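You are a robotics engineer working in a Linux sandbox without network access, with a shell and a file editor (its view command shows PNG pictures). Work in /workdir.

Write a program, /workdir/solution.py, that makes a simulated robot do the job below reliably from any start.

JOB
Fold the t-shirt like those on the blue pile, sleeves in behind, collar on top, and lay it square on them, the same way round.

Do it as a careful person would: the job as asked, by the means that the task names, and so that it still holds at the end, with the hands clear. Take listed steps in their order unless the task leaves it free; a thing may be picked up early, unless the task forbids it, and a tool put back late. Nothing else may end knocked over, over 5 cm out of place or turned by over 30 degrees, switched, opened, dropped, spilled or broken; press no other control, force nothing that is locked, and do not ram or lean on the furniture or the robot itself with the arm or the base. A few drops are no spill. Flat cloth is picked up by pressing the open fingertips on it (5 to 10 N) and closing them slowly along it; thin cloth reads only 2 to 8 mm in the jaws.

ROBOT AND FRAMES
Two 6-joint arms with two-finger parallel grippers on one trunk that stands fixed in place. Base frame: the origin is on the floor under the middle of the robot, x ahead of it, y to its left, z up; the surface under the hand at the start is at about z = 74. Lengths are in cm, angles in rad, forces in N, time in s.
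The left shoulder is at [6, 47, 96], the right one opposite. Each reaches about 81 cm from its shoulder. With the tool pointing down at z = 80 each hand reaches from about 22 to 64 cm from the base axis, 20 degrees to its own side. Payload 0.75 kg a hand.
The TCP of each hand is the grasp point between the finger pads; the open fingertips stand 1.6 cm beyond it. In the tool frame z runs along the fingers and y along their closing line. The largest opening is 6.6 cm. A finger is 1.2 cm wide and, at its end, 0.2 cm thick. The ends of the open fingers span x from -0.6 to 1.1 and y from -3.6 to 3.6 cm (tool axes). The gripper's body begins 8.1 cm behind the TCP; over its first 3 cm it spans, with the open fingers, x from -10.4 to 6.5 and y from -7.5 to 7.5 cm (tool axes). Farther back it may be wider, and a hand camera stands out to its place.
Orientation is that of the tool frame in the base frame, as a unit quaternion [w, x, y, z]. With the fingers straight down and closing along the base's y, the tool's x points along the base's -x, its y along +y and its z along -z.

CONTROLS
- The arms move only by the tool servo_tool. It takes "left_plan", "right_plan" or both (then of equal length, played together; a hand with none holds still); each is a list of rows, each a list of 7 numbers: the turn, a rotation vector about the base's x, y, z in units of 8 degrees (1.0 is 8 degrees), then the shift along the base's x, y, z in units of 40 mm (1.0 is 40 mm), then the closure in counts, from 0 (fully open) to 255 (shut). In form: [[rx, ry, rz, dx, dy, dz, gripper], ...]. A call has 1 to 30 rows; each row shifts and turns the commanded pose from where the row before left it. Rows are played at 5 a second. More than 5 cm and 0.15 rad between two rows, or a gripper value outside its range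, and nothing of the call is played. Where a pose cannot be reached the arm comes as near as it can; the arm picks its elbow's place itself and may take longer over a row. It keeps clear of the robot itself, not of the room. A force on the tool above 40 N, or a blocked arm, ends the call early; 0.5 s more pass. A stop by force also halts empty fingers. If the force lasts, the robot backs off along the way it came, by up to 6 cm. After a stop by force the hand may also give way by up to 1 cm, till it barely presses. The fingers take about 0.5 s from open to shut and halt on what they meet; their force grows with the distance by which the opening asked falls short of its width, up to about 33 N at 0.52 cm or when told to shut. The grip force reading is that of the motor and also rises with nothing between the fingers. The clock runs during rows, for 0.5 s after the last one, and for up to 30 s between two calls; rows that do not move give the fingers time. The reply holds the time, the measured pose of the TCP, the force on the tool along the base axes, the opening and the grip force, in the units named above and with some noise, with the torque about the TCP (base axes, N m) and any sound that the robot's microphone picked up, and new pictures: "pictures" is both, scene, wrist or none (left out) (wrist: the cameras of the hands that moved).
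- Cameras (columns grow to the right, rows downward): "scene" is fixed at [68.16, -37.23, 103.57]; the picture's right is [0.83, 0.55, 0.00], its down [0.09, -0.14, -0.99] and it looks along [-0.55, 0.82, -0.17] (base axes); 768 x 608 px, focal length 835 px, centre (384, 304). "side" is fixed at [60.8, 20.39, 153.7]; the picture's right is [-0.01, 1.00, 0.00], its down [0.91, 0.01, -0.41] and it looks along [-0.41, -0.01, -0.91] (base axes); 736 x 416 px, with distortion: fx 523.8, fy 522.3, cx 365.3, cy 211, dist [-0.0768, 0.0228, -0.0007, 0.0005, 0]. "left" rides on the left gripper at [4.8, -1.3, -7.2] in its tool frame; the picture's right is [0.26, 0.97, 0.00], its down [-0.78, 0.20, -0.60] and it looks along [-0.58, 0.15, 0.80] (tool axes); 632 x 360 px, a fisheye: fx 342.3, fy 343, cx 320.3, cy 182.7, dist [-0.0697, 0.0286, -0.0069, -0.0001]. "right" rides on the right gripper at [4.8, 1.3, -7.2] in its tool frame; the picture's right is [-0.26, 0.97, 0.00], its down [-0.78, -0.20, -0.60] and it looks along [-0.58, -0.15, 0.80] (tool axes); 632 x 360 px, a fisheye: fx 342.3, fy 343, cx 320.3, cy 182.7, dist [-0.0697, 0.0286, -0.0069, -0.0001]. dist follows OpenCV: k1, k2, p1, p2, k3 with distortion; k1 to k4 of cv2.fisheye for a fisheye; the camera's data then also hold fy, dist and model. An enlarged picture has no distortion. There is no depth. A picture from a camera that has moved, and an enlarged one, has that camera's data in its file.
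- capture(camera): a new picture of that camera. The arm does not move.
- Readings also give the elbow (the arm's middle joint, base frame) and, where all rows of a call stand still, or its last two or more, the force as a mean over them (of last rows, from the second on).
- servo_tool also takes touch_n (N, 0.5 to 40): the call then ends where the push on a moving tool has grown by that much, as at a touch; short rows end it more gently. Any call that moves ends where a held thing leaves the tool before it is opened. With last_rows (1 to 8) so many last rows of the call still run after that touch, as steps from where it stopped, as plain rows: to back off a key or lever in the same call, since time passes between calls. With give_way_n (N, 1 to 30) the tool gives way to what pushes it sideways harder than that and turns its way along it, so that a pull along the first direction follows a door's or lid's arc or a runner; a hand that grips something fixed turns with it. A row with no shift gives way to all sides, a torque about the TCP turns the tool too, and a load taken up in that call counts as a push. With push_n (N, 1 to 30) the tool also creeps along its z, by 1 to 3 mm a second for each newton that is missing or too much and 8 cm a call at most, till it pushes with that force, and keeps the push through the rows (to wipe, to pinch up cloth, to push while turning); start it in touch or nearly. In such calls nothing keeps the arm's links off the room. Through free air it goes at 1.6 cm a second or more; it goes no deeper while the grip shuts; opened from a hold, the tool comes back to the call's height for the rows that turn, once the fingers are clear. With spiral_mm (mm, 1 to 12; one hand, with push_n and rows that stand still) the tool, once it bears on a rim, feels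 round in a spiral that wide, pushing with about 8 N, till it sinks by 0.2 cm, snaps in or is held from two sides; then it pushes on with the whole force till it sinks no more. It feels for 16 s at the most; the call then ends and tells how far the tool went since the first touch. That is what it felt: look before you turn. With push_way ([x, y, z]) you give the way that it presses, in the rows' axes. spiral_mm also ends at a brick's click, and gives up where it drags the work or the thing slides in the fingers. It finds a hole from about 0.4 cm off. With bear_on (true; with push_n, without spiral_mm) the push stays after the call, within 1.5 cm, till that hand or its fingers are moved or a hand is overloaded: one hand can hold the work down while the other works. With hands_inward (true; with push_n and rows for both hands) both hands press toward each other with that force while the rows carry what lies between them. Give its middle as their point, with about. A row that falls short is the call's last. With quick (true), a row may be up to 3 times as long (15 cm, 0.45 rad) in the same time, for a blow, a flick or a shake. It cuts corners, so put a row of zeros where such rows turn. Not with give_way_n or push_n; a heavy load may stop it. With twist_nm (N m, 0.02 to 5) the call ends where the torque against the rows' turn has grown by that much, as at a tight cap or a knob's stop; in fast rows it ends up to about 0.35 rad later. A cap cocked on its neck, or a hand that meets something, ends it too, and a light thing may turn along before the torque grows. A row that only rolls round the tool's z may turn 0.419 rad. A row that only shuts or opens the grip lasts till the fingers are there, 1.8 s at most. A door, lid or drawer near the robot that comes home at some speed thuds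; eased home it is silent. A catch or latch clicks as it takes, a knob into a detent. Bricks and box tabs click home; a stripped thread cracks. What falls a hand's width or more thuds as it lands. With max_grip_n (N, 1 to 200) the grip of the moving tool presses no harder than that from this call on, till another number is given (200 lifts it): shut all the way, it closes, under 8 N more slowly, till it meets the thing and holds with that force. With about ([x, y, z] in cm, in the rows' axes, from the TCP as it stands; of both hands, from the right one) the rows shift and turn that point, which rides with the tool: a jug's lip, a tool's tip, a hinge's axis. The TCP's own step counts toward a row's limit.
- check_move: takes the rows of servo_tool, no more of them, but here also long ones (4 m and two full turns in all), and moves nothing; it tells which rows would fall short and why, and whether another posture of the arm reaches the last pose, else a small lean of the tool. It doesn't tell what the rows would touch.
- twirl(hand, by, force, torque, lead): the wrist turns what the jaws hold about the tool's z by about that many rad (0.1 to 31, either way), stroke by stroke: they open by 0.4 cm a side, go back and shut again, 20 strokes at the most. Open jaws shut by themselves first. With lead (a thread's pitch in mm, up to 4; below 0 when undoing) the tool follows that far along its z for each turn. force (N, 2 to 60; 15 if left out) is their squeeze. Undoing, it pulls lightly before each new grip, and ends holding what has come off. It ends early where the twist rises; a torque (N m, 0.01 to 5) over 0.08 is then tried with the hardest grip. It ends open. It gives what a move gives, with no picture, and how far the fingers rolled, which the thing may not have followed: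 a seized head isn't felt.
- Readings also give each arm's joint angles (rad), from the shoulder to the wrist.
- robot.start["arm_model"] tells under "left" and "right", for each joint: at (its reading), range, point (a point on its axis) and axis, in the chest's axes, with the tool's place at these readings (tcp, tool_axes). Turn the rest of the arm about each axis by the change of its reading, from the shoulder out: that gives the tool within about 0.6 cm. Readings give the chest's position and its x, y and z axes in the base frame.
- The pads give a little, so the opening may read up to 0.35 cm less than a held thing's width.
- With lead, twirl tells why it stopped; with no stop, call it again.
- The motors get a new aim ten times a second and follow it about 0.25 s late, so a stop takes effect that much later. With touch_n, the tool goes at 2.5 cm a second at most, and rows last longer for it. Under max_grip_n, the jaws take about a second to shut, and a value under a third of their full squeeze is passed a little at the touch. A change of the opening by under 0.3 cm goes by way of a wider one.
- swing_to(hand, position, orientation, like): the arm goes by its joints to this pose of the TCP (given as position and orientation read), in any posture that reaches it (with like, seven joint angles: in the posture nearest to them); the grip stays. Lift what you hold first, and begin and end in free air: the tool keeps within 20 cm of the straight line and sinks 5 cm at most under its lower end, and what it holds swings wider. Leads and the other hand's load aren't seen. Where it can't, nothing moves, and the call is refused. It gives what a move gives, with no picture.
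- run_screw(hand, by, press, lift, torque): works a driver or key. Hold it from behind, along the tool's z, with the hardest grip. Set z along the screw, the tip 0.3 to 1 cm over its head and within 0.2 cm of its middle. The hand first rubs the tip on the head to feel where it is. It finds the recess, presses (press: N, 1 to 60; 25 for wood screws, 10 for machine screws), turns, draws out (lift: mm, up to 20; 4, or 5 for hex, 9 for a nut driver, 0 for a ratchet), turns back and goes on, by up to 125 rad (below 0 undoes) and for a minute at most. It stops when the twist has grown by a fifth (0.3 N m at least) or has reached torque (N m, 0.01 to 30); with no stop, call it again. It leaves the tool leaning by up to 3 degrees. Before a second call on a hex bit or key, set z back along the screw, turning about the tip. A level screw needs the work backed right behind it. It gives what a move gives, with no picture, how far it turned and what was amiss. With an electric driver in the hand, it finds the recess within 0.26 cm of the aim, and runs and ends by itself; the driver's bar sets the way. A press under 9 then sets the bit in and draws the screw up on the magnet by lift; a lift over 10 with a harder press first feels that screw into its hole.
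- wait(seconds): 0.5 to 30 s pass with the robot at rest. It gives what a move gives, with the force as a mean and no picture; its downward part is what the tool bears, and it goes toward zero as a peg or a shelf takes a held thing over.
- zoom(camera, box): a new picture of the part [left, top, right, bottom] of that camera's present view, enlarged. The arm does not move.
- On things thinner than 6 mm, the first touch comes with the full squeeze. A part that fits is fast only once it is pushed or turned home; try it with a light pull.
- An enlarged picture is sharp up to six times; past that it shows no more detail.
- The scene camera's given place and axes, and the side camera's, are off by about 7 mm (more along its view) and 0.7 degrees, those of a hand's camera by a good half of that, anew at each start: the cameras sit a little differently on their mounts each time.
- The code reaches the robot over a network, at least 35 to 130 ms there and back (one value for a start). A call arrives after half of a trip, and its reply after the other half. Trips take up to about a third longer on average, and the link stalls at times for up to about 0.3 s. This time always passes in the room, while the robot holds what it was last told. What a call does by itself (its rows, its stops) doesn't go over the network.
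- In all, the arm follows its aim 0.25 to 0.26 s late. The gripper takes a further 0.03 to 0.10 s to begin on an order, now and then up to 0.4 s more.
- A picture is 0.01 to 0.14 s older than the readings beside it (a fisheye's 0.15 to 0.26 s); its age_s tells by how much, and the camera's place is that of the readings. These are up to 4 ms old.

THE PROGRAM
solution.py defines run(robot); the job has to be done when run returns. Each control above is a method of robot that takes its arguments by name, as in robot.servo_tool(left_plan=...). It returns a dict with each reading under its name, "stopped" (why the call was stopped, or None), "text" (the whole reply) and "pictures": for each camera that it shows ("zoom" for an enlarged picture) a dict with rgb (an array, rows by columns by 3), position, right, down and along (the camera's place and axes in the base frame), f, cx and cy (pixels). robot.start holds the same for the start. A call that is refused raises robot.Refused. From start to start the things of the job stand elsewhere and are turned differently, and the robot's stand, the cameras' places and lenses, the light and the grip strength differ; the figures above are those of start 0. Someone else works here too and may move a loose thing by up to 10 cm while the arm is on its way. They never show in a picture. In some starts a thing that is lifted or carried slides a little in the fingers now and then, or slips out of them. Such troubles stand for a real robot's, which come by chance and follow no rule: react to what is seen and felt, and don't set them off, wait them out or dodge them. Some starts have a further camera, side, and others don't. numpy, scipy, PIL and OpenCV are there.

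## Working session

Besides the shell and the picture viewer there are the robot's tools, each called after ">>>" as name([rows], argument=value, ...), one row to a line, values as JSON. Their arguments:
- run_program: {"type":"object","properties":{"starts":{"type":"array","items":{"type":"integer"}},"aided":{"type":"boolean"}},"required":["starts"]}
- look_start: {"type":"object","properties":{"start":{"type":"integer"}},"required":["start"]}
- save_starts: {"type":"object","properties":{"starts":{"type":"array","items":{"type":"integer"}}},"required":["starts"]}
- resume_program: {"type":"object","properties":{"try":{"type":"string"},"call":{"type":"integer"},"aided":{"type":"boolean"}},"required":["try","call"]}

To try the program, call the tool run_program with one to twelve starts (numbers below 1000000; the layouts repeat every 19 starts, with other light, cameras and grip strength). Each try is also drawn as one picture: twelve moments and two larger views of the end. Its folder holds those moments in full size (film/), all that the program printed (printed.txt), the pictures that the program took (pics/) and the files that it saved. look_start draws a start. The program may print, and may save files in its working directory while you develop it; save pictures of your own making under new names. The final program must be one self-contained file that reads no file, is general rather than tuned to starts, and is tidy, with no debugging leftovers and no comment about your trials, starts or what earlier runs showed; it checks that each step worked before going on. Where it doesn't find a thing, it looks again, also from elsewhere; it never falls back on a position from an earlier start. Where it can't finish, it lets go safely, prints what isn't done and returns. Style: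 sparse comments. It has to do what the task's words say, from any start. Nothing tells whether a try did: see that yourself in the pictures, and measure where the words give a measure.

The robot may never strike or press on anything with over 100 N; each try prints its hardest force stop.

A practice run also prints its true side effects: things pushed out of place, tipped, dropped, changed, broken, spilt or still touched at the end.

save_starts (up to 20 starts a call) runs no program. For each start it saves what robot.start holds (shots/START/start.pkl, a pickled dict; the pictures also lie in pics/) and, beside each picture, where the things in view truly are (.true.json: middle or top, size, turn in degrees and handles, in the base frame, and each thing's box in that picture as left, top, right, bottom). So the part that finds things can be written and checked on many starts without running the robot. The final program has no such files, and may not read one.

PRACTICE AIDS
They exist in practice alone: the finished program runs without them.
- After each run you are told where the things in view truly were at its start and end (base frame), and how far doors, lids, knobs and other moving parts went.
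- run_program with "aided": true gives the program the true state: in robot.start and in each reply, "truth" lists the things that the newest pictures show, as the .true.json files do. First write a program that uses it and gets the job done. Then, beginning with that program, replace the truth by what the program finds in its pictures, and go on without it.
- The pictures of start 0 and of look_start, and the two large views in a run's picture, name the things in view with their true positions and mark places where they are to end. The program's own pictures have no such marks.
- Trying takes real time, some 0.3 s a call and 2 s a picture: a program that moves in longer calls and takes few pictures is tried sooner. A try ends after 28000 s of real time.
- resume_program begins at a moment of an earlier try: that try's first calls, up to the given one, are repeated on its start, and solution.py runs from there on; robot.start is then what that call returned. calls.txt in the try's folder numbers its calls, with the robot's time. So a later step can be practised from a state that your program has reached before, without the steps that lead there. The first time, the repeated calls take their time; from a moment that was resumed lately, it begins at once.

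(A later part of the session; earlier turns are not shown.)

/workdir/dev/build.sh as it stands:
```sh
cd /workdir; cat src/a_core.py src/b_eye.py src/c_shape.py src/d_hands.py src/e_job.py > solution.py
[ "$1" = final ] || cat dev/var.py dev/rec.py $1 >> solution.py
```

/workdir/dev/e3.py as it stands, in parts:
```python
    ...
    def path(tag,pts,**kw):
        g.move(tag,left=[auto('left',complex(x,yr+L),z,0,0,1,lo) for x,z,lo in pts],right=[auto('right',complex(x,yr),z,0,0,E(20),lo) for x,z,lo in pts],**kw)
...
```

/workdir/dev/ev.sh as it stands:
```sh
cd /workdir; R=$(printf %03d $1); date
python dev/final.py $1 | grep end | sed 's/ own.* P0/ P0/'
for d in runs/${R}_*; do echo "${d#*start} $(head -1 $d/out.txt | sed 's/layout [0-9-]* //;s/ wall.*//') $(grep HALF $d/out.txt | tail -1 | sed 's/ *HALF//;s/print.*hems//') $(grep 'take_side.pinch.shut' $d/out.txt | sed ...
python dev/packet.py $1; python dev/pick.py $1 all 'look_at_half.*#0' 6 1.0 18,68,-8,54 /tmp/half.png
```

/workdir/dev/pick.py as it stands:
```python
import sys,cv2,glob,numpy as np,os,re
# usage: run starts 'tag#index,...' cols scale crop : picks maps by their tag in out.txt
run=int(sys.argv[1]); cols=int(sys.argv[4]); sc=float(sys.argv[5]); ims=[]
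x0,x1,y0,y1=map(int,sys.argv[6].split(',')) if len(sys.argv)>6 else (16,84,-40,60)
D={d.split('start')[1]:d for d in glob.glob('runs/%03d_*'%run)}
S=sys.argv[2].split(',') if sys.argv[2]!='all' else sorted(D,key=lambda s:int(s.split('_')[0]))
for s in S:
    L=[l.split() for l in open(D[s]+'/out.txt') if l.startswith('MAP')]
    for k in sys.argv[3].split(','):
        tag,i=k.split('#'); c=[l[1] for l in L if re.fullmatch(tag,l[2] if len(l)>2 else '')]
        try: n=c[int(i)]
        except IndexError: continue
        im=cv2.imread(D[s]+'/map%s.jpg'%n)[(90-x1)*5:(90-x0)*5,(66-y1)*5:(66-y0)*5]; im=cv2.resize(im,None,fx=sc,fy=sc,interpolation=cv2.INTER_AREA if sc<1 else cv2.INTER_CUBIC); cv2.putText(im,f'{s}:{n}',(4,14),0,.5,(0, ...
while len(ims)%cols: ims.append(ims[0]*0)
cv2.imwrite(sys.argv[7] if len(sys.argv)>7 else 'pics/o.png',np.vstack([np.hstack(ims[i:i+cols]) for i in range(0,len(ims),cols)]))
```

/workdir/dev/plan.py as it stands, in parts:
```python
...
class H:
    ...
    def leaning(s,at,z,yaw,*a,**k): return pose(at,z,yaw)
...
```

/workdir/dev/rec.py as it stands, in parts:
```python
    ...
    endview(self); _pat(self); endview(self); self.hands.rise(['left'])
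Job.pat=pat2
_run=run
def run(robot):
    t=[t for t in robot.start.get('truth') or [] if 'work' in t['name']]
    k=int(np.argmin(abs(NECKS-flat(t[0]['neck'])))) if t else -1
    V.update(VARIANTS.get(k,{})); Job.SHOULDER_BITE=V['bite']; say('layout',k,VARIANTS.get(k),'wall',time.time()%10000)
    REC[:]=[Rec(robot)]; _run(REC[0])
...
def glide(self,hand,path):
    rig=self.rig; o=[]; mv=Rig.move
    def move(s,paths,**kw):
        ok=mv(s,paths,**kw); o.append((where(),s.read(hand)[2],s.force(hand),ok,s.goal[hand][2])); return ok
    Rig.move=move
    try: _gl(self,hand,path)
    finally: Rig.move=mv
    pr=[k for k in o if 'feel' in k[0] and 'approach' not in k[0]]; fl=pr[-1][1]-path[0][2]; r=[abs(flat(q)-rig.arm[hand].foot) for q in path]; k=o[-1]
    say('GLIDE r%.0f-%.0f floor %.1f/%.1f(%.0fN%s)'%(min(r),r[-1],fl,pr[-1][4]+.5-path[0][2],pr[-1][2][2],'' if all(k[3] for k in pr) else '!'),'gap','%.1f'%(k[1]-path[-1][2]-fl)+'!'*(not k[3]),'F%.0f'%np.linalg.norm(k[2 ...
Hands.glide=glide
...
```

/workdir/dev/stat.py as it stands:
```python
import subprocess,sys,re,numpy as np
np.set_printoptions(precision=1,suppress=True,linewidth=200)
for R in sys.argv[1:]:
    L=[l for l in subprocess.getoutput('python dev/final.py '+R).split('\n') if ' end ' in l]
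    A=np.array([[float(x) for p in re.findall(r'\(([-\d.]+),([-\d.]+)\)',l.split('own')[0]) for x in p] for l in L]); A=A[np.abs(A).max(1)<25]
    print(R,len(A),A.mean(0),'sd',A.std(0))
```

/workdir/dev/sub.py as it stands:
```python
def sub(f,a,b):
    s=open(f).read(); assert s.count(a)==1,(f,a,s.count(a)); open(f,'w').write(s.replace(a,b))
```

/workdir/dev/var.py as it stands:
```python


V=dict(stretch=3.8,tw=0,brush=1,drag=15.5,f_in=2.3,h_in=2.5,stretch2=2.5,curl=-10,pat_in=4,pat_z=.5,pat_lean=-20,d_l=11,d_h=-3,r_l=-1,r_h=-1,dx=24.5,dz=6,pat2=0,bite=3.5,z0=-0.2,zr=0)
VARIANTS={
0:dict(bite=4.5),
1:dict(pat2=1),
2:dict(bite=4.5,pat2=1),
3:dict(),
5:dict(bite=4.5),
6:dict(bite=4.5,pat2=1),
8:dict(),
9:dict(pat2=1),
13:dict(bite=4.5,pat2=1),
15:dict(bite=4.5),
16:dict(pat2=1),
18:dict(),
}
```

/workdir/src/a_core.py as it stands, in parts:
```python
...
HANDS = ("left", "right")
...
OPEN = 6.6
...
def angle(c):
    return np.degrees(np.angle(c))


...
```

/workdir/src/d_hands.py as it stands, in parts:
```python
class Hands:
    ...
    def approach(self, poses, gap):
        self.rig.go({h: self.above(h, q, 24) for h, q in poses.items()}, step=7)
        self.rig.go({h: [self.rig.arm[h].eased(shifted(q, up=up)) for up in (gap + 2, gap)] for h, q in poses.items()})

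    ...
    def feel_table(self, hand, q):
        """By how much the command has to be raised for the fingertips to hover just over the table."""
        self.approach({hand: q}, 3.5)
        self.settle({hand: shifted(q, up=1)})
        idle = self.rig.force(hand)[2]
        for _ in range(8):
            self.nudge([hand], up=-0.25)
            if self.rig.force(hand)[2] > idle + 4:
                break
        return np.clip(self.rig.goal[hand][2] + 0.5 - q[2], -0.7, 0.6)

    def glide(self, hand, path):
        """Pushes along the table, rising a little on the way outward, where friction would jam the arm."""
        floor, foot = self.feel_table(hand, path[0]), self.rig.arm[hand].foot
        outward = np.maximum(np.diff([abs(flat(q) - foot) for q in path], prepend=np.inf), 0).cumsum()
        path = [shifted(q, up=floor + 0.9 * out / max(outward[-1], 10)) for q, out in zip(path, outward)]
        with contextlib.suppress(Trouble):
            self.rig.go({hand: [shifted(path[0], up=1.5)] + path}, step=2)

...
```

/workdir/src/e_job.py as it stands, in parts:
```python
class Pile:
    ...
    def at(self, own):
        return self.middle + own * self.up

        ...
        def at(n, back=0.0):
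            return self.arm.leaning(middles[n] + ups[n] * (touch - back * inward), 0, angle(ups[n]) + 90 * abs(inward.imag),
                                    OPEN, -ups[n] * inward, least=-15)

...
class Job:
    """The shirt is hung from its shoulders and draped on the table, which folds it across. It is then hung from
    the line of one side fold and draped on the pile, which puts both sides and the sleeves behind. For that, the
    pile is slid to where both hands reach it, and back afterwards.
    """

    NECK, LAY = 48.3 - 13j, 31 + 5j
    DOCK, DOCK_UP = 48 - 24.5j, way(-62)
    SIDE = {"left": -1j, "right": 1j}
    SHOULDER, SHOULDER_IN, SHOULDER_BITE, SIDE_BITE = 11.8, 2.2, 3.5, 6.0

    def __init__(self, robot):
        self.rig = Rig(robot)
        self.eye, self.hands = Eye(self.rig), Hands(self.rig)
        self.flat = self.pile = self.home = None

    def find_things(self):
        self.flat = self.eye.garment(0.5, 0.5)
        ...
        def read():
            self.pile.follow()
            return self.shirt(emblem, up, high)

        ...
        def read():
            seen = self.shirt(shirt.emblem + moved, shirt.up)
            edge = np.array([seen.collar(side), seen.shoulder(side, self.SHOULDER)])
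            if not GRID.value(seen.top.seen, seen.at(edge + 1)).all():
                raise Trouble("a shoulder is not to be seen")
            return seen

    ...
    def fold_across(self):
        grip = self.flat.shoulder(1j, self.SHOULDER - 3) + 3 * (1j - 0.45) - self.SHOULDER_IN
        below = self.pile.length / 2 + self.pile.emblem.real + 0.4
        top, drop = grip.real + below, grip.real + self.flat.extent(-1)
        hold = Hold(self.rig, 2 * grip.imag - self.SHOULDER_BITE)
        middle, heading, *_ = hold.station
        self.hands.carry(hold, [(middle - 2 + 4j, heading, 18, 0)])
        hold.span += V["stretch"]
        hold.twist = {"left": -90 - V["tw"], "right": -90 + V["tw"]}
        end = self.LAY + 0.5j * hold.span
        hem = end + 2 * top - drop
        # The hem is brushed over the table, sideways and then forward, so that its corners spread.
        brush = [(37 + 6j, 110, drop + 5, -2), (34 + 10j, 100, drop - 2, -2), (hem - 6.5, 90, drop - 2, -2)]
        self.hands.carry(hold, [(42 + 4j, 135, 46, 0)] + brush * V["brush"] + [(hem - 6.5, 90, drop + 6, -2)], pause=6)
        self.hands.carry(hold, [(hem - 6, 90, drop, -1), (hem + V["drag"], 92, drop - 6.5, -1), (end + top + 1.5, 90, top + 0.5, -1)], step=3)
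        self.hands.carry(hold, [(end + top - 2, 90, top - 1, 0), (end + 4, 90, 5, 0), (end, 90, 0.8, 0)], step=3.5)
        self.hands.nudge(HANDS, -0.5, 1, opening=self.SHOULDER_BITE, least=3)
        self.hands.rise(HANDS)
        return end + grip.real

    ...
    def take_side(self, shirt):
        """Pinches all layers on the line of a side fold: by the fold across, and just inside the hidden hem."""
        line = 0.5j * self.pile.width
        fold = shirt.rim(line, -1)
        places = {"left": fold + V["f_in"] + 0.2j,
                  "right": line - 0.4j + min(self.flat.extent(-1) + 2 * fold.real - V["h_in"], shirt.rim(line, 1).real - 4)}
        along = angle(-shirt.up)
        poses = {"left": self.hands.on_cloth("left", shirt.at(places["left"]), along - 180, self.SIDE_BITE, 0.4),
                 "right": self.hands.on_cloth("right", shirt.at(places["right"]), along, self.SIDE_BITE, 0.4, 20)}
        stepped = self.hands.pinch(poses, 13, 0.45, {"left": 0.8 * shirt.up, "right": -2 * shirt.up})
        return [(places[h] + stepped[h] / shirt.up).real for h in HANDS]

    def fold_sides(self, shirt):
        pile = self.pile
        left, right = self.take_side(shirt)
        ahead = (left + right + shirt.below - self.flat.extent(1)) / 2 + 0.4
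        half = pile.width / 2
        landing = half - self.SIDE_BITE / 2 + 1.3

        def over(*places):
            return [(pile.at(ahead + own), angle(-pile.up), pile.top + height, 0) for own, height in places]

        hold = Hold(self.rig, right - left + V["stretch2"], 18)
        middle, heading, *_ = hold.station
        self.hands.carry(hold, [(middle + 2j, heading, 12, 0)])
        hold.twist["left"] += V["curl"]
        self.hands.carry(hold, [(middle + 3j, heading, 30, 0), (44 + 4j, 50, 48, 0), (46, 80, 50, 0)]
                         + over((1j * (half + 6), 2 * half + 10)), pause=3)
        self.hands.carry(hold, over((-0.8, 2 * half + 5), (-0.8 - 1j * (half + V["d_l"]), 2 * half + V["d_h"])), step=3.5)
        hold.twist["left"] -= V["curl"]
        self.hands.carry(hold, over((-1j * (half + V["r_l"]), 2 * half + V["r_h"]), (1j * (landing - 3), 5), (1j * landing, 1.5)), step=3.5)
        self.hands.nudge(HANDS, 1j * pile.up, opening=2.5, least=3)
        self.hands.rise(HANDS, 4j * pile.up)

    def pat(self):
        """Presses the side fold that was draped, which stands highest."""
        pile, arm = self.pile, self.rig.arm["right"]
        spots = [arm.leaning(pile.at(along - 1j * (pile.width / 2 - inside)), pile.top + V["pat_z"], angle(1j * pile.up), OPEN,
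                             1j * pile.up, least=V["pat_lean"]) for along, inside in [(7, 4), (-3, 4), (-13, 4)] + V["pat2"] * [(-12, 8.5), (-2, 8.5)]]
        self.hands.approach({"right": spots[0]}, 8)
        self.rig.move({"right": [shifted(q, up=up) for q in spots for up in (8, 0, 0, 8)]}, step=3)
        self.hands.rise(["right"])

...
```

```bash
cd /workdir && python - <<'EOF'
import sys; sys.path.insert(0,'dev')
from sub import sub
J='src/e_job.py'
sub('src/d_hands.py','[2] + 0.5 - q[2], -0.7, 0.6)','[2] + 0.65 - q[2], -0.5, 0.4)')
sub('src/d_hands.py','floor + 0.9 * out','floor + 0.8 * out')
sub(J,'11.8, 2.2, 3.5, 6.0','11.8, 2.2, 4.5, 6.0')
sub(J,'V["dx"]','24.5'); sub(J,'V["dz"]','6')
sub(J,'self.pile.emblem.real + 0.4','self.pile.emblem.real + 1.4')
sub(J,'V["stretch"]','3.8')
sub(J,'{"left": -90 - V["tw"], "right": -90 + V["tw"]}','dict.fromkeys(HANDS, -90)')
sub(J,'hem = end + 2 * top - drop','hem = end + 2 * top - drop - 1.2j')
sub(J,'brush * V["brush"]','brush')
sub(J,'V["drag"]','15.5'); sub(J,'V["f_in"]','2.3'); sub(J,'V["h_in"]','2.5'); sub(J,'V["stretch2"]','2.5')
sub(J,'+= V["curl"]','-= 10'); sub(J,'-= V["curl"]','+= 10')
sub(J,'V["d_l"]','11'); sub(J,'+ V["d_h"]','- 3'); sub(J,'+ V["r_l"]','- 1'); sub(J,'+ V["r_h"]','- 1')
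s=open(J).read(); a=s.index('        pile, arm = self.pile, self.rig.arm["right"]'); b=s.index('        self.hands.approach({"right": spots[0]}')
s=s[:a]+'''        pile, across = self.pile, 1j * self.pile.up
        spots = [pile.arm.leaning(pile.at(along - 1j * (pile.width / 2 - 4)), pile.top + 0.5, angle(across), OPEN, across, -20)
                 for along in (7, -3, -13)]
'''+s[b:]
open(J,'w').write(s)
sub('dev/rec.py'," Job.SHOULDER_BITE=V['bite'];","")
sub('dev/rec.py',"pr[-1][4]+.5-","pr[-1][4]+.65-")
sub('dev/rec.py',"Job.pat=pat2\n","")
open('dev/var.py','w').write('\n\nV=dict()\nVARIANTS={}\n')
EOF
grep -n 'V\[' src/*.py; sh dev/build.sh dev/dry.py; timeout 550 python dev/fake.py 16_97 17_127 17_119 | tail; grep 'TROUBLE\|!!' /tmp/f/out.txt; sh dev/build.sh; mkdir -p old/r21; cp src/* old/r21
```

```text
16_97 202.60000000000014 6.896637678146362
17_127 200.40000000000012 7.135253190994263
17_119 192.8000000000001 6.84936261177063
```

>>> run_program(starts=[133,135,137,140,143,144,145,146,147,150,155,161], aided=true)

```text
start 133: the program ran to its end; ended at 242 s after 209 calls; force stops 0; side effects: none; picture: runs/021_start133/film.png
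truly, at the start (base frame, cm): blue work t-shirt middle [47.1, 19.2, 74.7], its own corners (two of the hem, then the upper outer ends) [[48.1, 29.9, 76.7], [31.4, 47.8, 74.2], [40.4, 10.3, 77.1], [58.8, -0.5, 76.2]], the middle of its top edge [42.9, -10.5, 74.2], 67% lying open
truly, at the end (base frame, cm): blue work t-shirt middle [41.6, -41.6, 79.0], its own corners (two of the hem, then the upper outer ends) [[55.3, -39.0, 78.1], [50.1, -45.4, 79.1], [43.5, -39.7, 78.0], [43.7, -37.9, 80.0]], the middle of its top edge [57.2, -45.4, 78.4], 30% lying open; folded blue t-shirt middle [45.1, -43.1, 76.9], turned -99.0 degrees
truly, parts that move: mailer left inner wall turns from 90 (shut) to 0 (open) degrees: -0 at the start, -0 to -0 on the way, -0 at the end; mailer left wall top turns from 90 (shut) to 0 (open) degrees: -0 at the start, -0 to -0 on the way, -0 at the end; mailer left outer wall turns from 90 (shut) to 0 (open) degrees: -0 at the start, -0 to -0 on the way, -0 at the end; mailer left front ear turns from 90 (shut) to 0 (open) degrees: -0 at the start, -0 to -0 on the way, -0 at the end; mailer left lid wing turns from 90 (shut) to 0 (open) degrees: 0 at the start, 0 to 0 on the way, 0 at the end; mailer left back ear turns from 90 (shut) to 0 (open) degrees: 0 at the start, 0 to 0 on the way, 0 at the end

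start 135: the program ran to its end; ended at 264 s after 225 calls; force stops 1, the hardest at 40 N; side effects: none; picture: runs/021_start135/film.png
truly, at the start (base frame, cm): blue work t-shirt middle [47.2, 14.1, 74.7], its own corners (two of the hem, then the upper outer ends) [[46.3, 24.8, 76.7], [26.6, 39.4, 74.2], [42.3, 4.2, 77.1], [62.4, -3.1, 76.2]], the middle of its top edge [48.6, -15.9, 74.2], 67% lying open
truly, at the end (base frame, cm): blue work t-shirt middle [48.0, -39.0, 79.1], its own corners (two of the hem, then the upper outer ends) [[59.4, -26.8, 78.4], [57.4, -37.5, 78.1], [46.1, -35.2, 78.0], [56.7, -37.6, 78.5]], the middle of its top edge [66.8, -36.7, 78.1], 31% lying open; folded blue t-shirt middle [51.0, -38.7, 76.9], turned -77.0 degrees
truly, parts that move: mailer left inner wall turns from 90 (shut) to 0 (open) degrees: -0 at the start, -0 to -0 on the way, -0 at the end; mailer left front ear turns from 90 (shut) to 0 (open) degrees: -0 at the start, -0 to -0 on the way, -0 at the end

start 137: the program ran to its end; ended at 281 s after 235 calls; force stops 0; side effects: none; picture: runs/021_start137/film.png
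truly, at the start (base frame, cm): blue work t-shirt middle [41.7, 17.2, 74.7], its own corners (two of the hem, then the upper outer ends) [[41.6, 27.9, 76.7], [23.0, 43.9, 74.2], [36.1, 7.6, 77.1], [55.6, -1.2, 76.2]], the middle of its top edge [40.9, -12.9, 74.2], 67% lying open
truly, at the end (base frame, cm): blue work t-shirt middle [44.1, -42.9, 79.1], its own corners (two of the hem, then the upper outer ends) [[51.5, -29.8, 79.9], [53.6, -45.6, 78.4], [46.0, -39.7, 78.0], [52.9, -44.3, 78.7]], the middle of its top edge [61.7, -41.7, 79.0], 31% lying open
truly, parts that move: mailer left inner wall turns from 90 (shut) to 0 (open) degrees: -0 at the start, -0 to -0 on the way, -0 at the end; mailer left wall top turns from 90 (shut) to 0 (open) degrees: -0 at the start, -0 to -0 on the way, -0 at the end; mailer left outer wall turns from 90 (shut) to 0 (open) degrees: -0 at the start, -0 to -0 on the way, -0 at the end; mailer left back ear turns from 90 (shut) to 0 (open) degrees: 0 at the start, 0 to 0 on the way, 0 at the end; mailer left front ear turns from 90 (shut) to 0 (open) degrees: -0 at the start, -0 to -0 on the way, -0 at the end; mailer back wall turns from 90 (shut) to 0 (open) degrees: -0 at the start, -0 to -0 on the way, -0 at the end

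start 140: the program ran to its end; ended at 283 s after 243 calls; force stops 0; side effects: none; picture: runs/021_start140/film.png
truly, at the start (base frame, cm): blue work t-shirt middle [46.6, 12.0, 74.7], its own corners (two of the hem, then the upper outer ends) [[48.1, 22.6, 76.7], [32.3, 41.4, 74.2], [39.5, 3.5, 77.1], [57.4, -8.2, 76.2]], the middle of its top edge [41.0, -17.5, 74.2], 67% lying open
truly, at the end (base frame, cm): blue work t-shirt middle [47.3, -45.7, 79.0], its own corners (two of the hem, then the upper outer ends) [[60.8, -41.7, 78.2], [56.8, -49.2, 78.4], [53.2, -41.5, 78.0], [52.5, -48.7, 79.0]], the middle of its top edge [66.2, -48.9, 78.1], 31% lying open; folded blue t-shirt middle [49.3, -45.0, 76.9], turned -100.0 degrees
truly, parts that move: mailer left inner wall turns from 90 (shut) to 0 (open) degrees: -0 at the start, -0 to -0 on the way, -0 at the end; mailer left wall top turns from 90 (shut) to 0 (open) degrees: -0 at the start, -0 to -0 on the way, -0 at the end; mailer left outer wall turns from 90 (shut) to 0 (open) degrees: -0 at the start, -0 to -0 on the way, -0 at the end; mailer left front ear turns from 90 (shut) to 0 (open) degrees: -0 at the start, -0 to -0 on the way, -0 at the end; mailer left back ear turns from 90 (shut) to 0 (open) degrees: 0 at the start, 0 to 0 on the way, 0 at the end; mailer lid turns from 90 (shut) to 0 (open) degrees: -0 at the start, -0 to -0 on the way, -0 at the end

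start 143: the program ran to its end; ended at 278 s after 241 calls; force stops 0; side effects: none; picture: runs/021_start143/film.png
truly, at the start (base frame, cm): blue work t-shirt middle [44.3, 10.7, 74.7], its own corners (two of the hem, then the upper outer ends) [[43.9, 21.4, 76.7], [25.1, 37.2, 74.2], [38.8, 1.1, 77.1], [58.4, -7.3, 76.2]], the middle of its top edge [43.9, -19.3, 74.2], 67% lying open
truly, at the end (base frame, cm): blue work t-shirt middle [39.5, -44.0, 79.1], its own corners (two of the hem, then the upper outer ends) [[48.0, -33.2, 78.4], [50.8, -45.7, 78.0], [42.1, -38.7, 78.0], [45.2, -44.6, 79.8]], the middle of its top edge [58.2, -44.5, 78.1], 29% lying open; folded blue t-shirt middle [41.1, -43.6, 76.9], turned -91.0 degrees
truly, parts that move: mailer left inner wall turns from 90 (shut) to 0 (open) degrees: -0 at the start, -0 to -0 on the way, -0 at the end; mailer left front ear turns from 90 (shut) to 0 (open) degrees: -0 at the start, -0 to -0 on the way, -0 at the end; mailer left wall top turns from 90 (shut) to 0 (open) degrees: -0 at the start, -0 to -0 on the way, -0 at the end; mailer left outer wall turns from 90 (shut) to 0 (open) degrees: -0 at the start, -0 to -0 on the way, -0 at the end; mailer left back ear turns from 90 (shut) to 0 (open) degrees: 0 at the start, 0 to 0 on the way, 0 at the end; mailer left lid wing turns from 90 (shut) to 0 (open) degrees: 0 at the start, 0 to 0 on the way, 0 at the end; mailer back wall turns from 90 (shut) to 0 (open) degrees: -0 at the start, -0 to -0 on the way, -0 at the end; mailer lid turns from 90 (shut) to 0 (open) degrees: -0 at the start, -0 to -0 on the way, -0 at the end

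start 144: the program ran to its end; ended at 282 s after 243 calls; force stops 0; side effects: none; picture: runs/021_start144/film.png
truly, at the start (base frame, cm): blue work t-shirt middle [44.8, 13.6, 74.7], its own corners (two of the hem, then the upper outer ends) [[45.3, 24.3, 76.7], [27.7, 41.4, 74.2], [38.6, 4.4, 77.1], [57.6, -5.5, 76.2]], the middle of its top edge [42.2, -16.3, 74.2], 68% lying open
truly, at the end (base frame, cm): blue work t-shirt middle [43.0, -40.5, 79.1], its own corners (two of the hem, then the upper outer ends) [[56.3, -34.0, 78.1], [43.5, -45.4, 79.9], [45.3, -38.4, 78.0], [50.2, -41.9, 79.3]], the middle of its top edge [62.9, -40.4, 78.1], 31% lying open
truly, parts that move: mailer left inner wall turns from 90 (shut) to 0 (open) degrees: -0 at the start, -0 to -0 on the way, -0 at the end; mailer left front ear turns from 90 (shut) to 0 (open) degrees: -0 at the start, -0 to -0 on the way, -0 at the end; mailer left outer wall turns from 90 (shut) to 0 (open) degrees: -0 at the start, -0 to -0 on the way, -0 at the end

start 145: the program ran to its end; ended at 244 s after 225 calls; force stops 0; side effects: none; picture: runs/021_start145/film.png
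truly, at the start (base frame, cm): blue work t-shirt middle [47.5, 13.4, 74.7], its own corners (two of the hem, then the upper outer ends) [[49.2, 24.0, 76.7], [33.7, 43.1, 74.2], [40.2, 5.0, 77.1], [57.9, -7.0, 76.2]], the middle of its top edge [41.3, -16.0, 74.2], 68% lying open
truly, at the end (base frame, cm): blue work t-shirt middle [44.3, -46.2, 78.8], its own corners (two of the hem, then the upper outer ends) [[57.8, -41.6, 78.1], [55.0, -50.7, 78.2], [45.6, -43.1, 78.0], [52.1, -46.2, 79.0]], the middle of its top edge [63.1, -47.7, 78.1], 31% lying open; folded blue t-shirt middle [47.1, -47.3, 76.9], turned -86.0 degrees
truly, parts that move: mailer left inner wall turns from 90 (shut) to 0 (open) degrees: -0 at the start, -0 to -0 on the way, -0 at the end; mailer left front ear turns from 90 (shut) to 0 (open) degrees: -0 at the start, -0 to -0 on the way, -0 at the end; mailer back wall turns from 90 (shut) to 0 (open) degrees: -0 at the start, -0 to -0 on the way, -0 at the end

start 146: the program ran to its end; ended at 257 s after 233 calls; force stops 0; side effects: none; picture: runs/021_start146/film.png
truly, at the start (base frame, cm): blue work t-shirt middle [45.2, 13.7, 74.7], its own corners (two of the hem, then the upper outer ends) [[44.3, 24.4, 76.7], [24.6, 39.0, 74.2], [40.3, 3.8, 77.1], [60.4, -3.5, 76.2]], the middle of its top edge [46.6, -16.3, 74.2], 67% lying open
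truly, at the end (base frame, cm): blue work t-shirt middle [41.4, -43.5, 78.9], its own corners (two of the hem, then the upper outer ends) [[54.6, -33.6, 78.4], [48.6, -43.3, 79.7], [43.0, -39.0, 78.0], [49.8, -42.3, 79.5]], the middle of its top edge [58.4, -44.8, 78.1], 30% lying open
truly, parts that move: mailer left inner wall turns from 90 (shut) to 0 (open) degrees: -0 at the start, -0 to -0 on the way, -0 at the end; mailer left lid wing turns from 90 (shut) to 0 (open) degrees: 0 at the start, 0 to 0 on the way, 0 at the end; mailer left front ear turns from 90 (shut) to 0 (open) degrees: -0 at the start, -0 to -0 on the way, -0 at the end

start 147: the program ran to its end; ended at 258 s after 220 calls; force stops 0; side effects: none; picture: runs/021_start147/film.png
truly, at the start (base frame, cm): blue work t-shirt middle [49.1, 14.0, 74.7], its own corners (two of the hem, then the upper outer ends) [[50.0, 24.7, 76.7], [33.3, 42.6, 74.2], [42.4, 5.1, 77.1], [60.9, -5.7, 76.2]], the middle of its top edge [45.0, -15.8, 74.2], 67% lying open
truly, at the end (base frame, cm): blue work t-shirt middle [44.3, -45.2, 79.0], its own corners (two of the hem, then the upper outer ends) [[55.5, -41.6, 78.1], [54.5, -50.1, 78.5], [47.3, -42.8, 78.0], [52.4, -45.3, 79.3]], the middle of its top edge [62.1, -44.8, 78.1], 31% lying open; folded blue t-shirt middle [47.1, -45.8, 76.9], turned -86.0 degrees
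truly, parts that move: mailer left inner wall turns from 90 (shut) to 0 (open) degrees: -0 at the start, -0 to -0 on the way, -0 at the end; mailer left wall top turns from 90 (shut) to 0 (open) degrees: -0 at the start, -0 to -0 on the way, -0 at the end; mailer left outer wall turns from 90 (shut) to 0 (open) degrees: -0 at the start, -0 to -0 on the way, -0 at the end; mailer left front ear turns from 90 (shut) to 0 (open) degrees: -0 at the start, -0 to -0 on the way, -0 at the end

start 150: the program ran to its end; ended at 212 s after 192 calls; force stops 0; side effects: none; picture: runs/021_start150/film.png
truly, at the start (base frame, cm): blue work t-shirt middle [47.7, 14.4, 74.7], its own corners (two of the hem, then the upper outer ends) [[49.4, 25.0, 76.7], [33.9, 44.1, 74.2], [40.4, 6.0, 77.1], [58.1, -6.0, 76.2]], the middle of its top edge [41.5, -15.0, 74.2], 67% lying open
truly, at the end (base frame, cm): blue work t-shirt middle [42.4, -47.2, 79.0], its own corners (two of the hem, then the upper outer ends) [[52.4, -37.3, 78.6], [54.6, -47.3, 78.1], [43.7, -44.8, 78.0], [48.4, -48.7, 79.1]], the middle of its top edge [59.4, -41.1, 78.1], 30% lying open
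truly, parts that move: mailer left inner wall turns from 90 (shut) to 0 (open) degrees: -0 at the start, -0 to -0 on the way, -0 at the end; mailer left wall top turns from 90 (shut) to 0 (open) degrees: -0 at the start, -0 to -0 on the way, -0 at the end; mailer left outer wall turns from 90 (shut) to 0 (open) degrees: -0 at the start, -0 to -0 on the way, -0 at the end; mailer left front ear turns from 90 (shut) to 0 (open) degrees: -0 at the start, -0 to -0 on the way, -0 at the end

start 155: the program ran to its end; ended at 274 s after 241 calls; force stops 0; side effects: none; picture: runs/021_start155/film.png
truly, at the start (base frame, cm): blue work t-shirt middle [51.9, 12.0, 74.7], its own corners (two of the hem, then the upper outer ends) [[50.5, 22.6, 76.7], [30.2, 36.4, 74.2], [47.4, 1.9, 77.1], [67.8, -4.5, 76.2]], the middle of its top edge [54.6, -17.9, 74.2], 67% lying open
truly, at the end (base frame, cm): blue work t-shirt middle [40.0, -42.3, 79.0], its own corners (two of the hem, then the upper outer ends) [[53.1, -40.2, 78.1], [50.0, -47.8, 78.8], [42.6, -41.2, 78.0], [41.5, -39.3, 80.0]], the middle of its top edge [59.5, -46.5, 78.1], 32% lying open; folded blue t-shirt middle [42.7, -43.8, 76.9], turned -99.0 degrees
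truly, parts that move: mailer left inner wall turns from 90 (shut) to 0 (open) degrees: -0 at the start, -0 to -0 on the way, -0 at the end; mailer left wall top turns from 90 (shut) to 0 (open) degrees: -0 at the start, -0 to -0 on the way, -0 at the end; mailer left outer wall turns from 90 (shut) to 0 (open) degrees: -0 at the start, -0 to -0 on the way, -0 at the end; mailer left front ear turns from 90 (shut) to 0 (open) degrees: -0 at the start, -0 to -0 on the way, -0 at the end; mailer left back ear turns from 90 (shut) to 0 (open) degrees: 0 at the start, 0 to 0 on the way, 0 at the end; mailer left lid wing turns from 90 (shut) to 0 (open) degrees: 0 at the start, 0 to 0 on the way, 0 at the end; mailer back wall turns from 90 (shut) to 0 (open) degrees: -0 at the start, -0 to -0 on the way, -0 at the end

start 161: the program ran to its end; ended at 255 s after 229 calls; force stops 0; side effects: none; picture: runs/021_start161/film.png
truly, at the start (base frame, cm): blue work t-shirt middle [47.0, 15.9, 74.7], its own corners (two of the hem, then the upper outer ends) [[48.0, 26.6, 76.7], [31.4, 44.6, 74.2], [40.3, 7.1, 77.1], [58.6, -3.9, 76.2]], the middle of its top edge [42.7, -13.8, 74.2], 68% lying open
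truly, at the end (base frame, cm): blue work t-shirt middle [42.8, -44.0, 78.6], its own corners (two of the hem, then the upper outer ends) [[52.5, -33.7, 78.1], [52.9, -43.2, 78.6], [42.2, -44.2, 78.0], [50.8, -40.8, 78.6]], the middle of its top edge [61.1, -38.0, 78.1], 31% lying open
truly, parts that move: mailer left inner wall turns from 90 (shut) to 0 (open) degrees: -0 at the start, -0 to -0 on the way, -0 at the end; mailer left wall top turns from 90 (shut) to 0 (open) degrees: -0 at the start, -0 to -0 on the way, -0 at the end; mailer left outer wall turns from 90 (shut) to 0 (open) degrees: -0 at the start, -0 to -0 on the way, -0 at the end; mailer left front ear turns from 90 (shut) to 0 (open) degrees: -0 at the start, -0 to -0 on the way, -0 at the end; mailer back wall turns from 90 (shut) to 0 (open) degrees: -0 at the start, -0 to -0 on the way, -0 at the end; mailer lid turns from 90 (shut) to 0 (open) degrees: -0 at the start, -0 to -0 on the way, -0 at the end
```

```bash
cd /workdir && sh dev/ev.sh 21 | cut -c1-130; python dev/stat.py 21
```

```text
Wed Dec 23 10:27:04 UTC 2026
 133  end (14.4,13.0) (-19.0,13.8) (-19.6,-14.5) (15.1,-12.9) neck (12.3,-0.4) z0.5 top 3.3 P0 0.3/4 P1 1.5/4
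 135  end (14.1,16.5) (-16.8,13.9) (-19.1,-14.4) (17.5,-9.5) neck (15.8,-1.6) z0.2 top 4.1 P0 1.9/3 P1 1.8/4
 137  end (15.5,14.5) (-18.9,12.3) (-19.0,-14.9) (16.7,-12.6) neck (15.3,0.3) z1.1 top 3.8 P0 0.4/2 P1 1.1/4
 140  end (15.1,14.5) (-18.4,12.4) (-17.5,-15.0) (17.3,-14.4) neck (17.3,-0.9) z0.2 top 3.4 P0 0.9/3 P1 0.7/2
 143  end (14.9,15.1) (-16.3,12.9) (-16.3,-14.6) (16.1,-14.2) neck (17.1,-0.6) z0.2 top 6.1 P0 0.3/0 P1 1.1/-1
 144  end (13.8,15.3) (-18.0,14.0) (-19.0,-13.8) (15.9,-12.8) neck (16.4,0.0) z0.2 top 4.2 P0 1.7/0 P1 1.4/-1
 145  end (16.3,13.8) (-16.9,16.4) (-20.7,-11.6) (13.8,-13.9) neck (15.9,-1.5) z0.2 top 3.9 P0 0.5/3 P1 1.0/5
 146  end (14.1,16.2) (-18.1,14.5) (-21.1,-13.4) (15.5,-11.9) neck (13.4,-1.7) z0.2 top 3.3 P0 0.9/3 P1 1.0/6
 147  end (16.1,14.1) (-17.8,15.5) (-20.5,-12.9) (14.5,-13.7) neck (15.0,-0.0) z0.2 top 3.7 P0 1.5/4 P1 0.4/6
 150  end (14.9,14.3) (-17.7,14.6) (-17.6,-13.6) (15.7,-13.2) neck (16.2,0.3) z0.2 top 3.9 P0 0.3/3 P1 1.2/6
 155  end (14.6,15.6) (-18.9,13.6) (-18.5,-14.3) (16.5,-13.2) neck (17.0,-0.0) z0.2 top 3.5 P0 0.9/0 P1 0.1/-1
 161  end (16.0,15.3) (-16.5,17.8) (-21.2,-11.5) (13.8,-13.0) neck (16.2,-0.0) z0.2 top 3.4 P0 1.1/5 P1 1.8/5
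133 None below 15.0 skew 0.4 [13.3+23.5j 12.5-22.8j] l0.78 r0.62 
135 None below 14.6 skew -0.8 [12.7+23.2j 13.3-19.8j] l0.65 r0.78 
 STOP stopped in row 1 (right hand): the force on the tool passed its limit at 40 N (the readings are from after the stop); the co
137 None below 15.2 skew -0.6 [10.4+12.5j 12.3-20.8j] l0.39 r0.86 l0.74 
140 None below 14.5 skew 0.1 [15.1+22.6j 14.3-23.8j] l0.76 r0.65 
143 None below 13.2 skew -1.5 [ 8. +13.7j 14.5-23.1j] l0.53 r0.76 
144 None below 14.1 skew -1.0 [14.6+21.8j 14.3-24.5j] l0.61 r0.46 
145 None below 14.2 skew -1.1 [14.2+24.7j 15.1-22.8j] l0.62 r0.78 
146 None below 15.4 skew -0.7 [13.9+22.1j 12.8-24.3j] l0.71 r0.61 
147 None below 14.7 skew -0.6 [13.3+23.3j 11.7-18.9j] l0.25 r0.76 l0.66 
150 None below 13.1 skew -2.5 [11.+19.4j 15.-21.3j] l0.74 r0.71 
155 None below 14.9 skew -3.0 [13.9+22.4j 12.3-22.3j] l0.84 r0.59 
161 None below 14.7 skew -0.5 [11.9+23.2j 14.4-21.9j] l0.66 r0.88 
 TROUBLE fold_across.carry.bar.leaning._t ('a place that is needed lies out of reach',)
21 12 [ 15.   14.9 -17.8  14.3 -19.2 -13.7  15.7 -12.9  15.7  -0.5] sd [0.8 1.  0.9 1.5 1.5 1.1 1.2 1.2 1.4 0.7]
```

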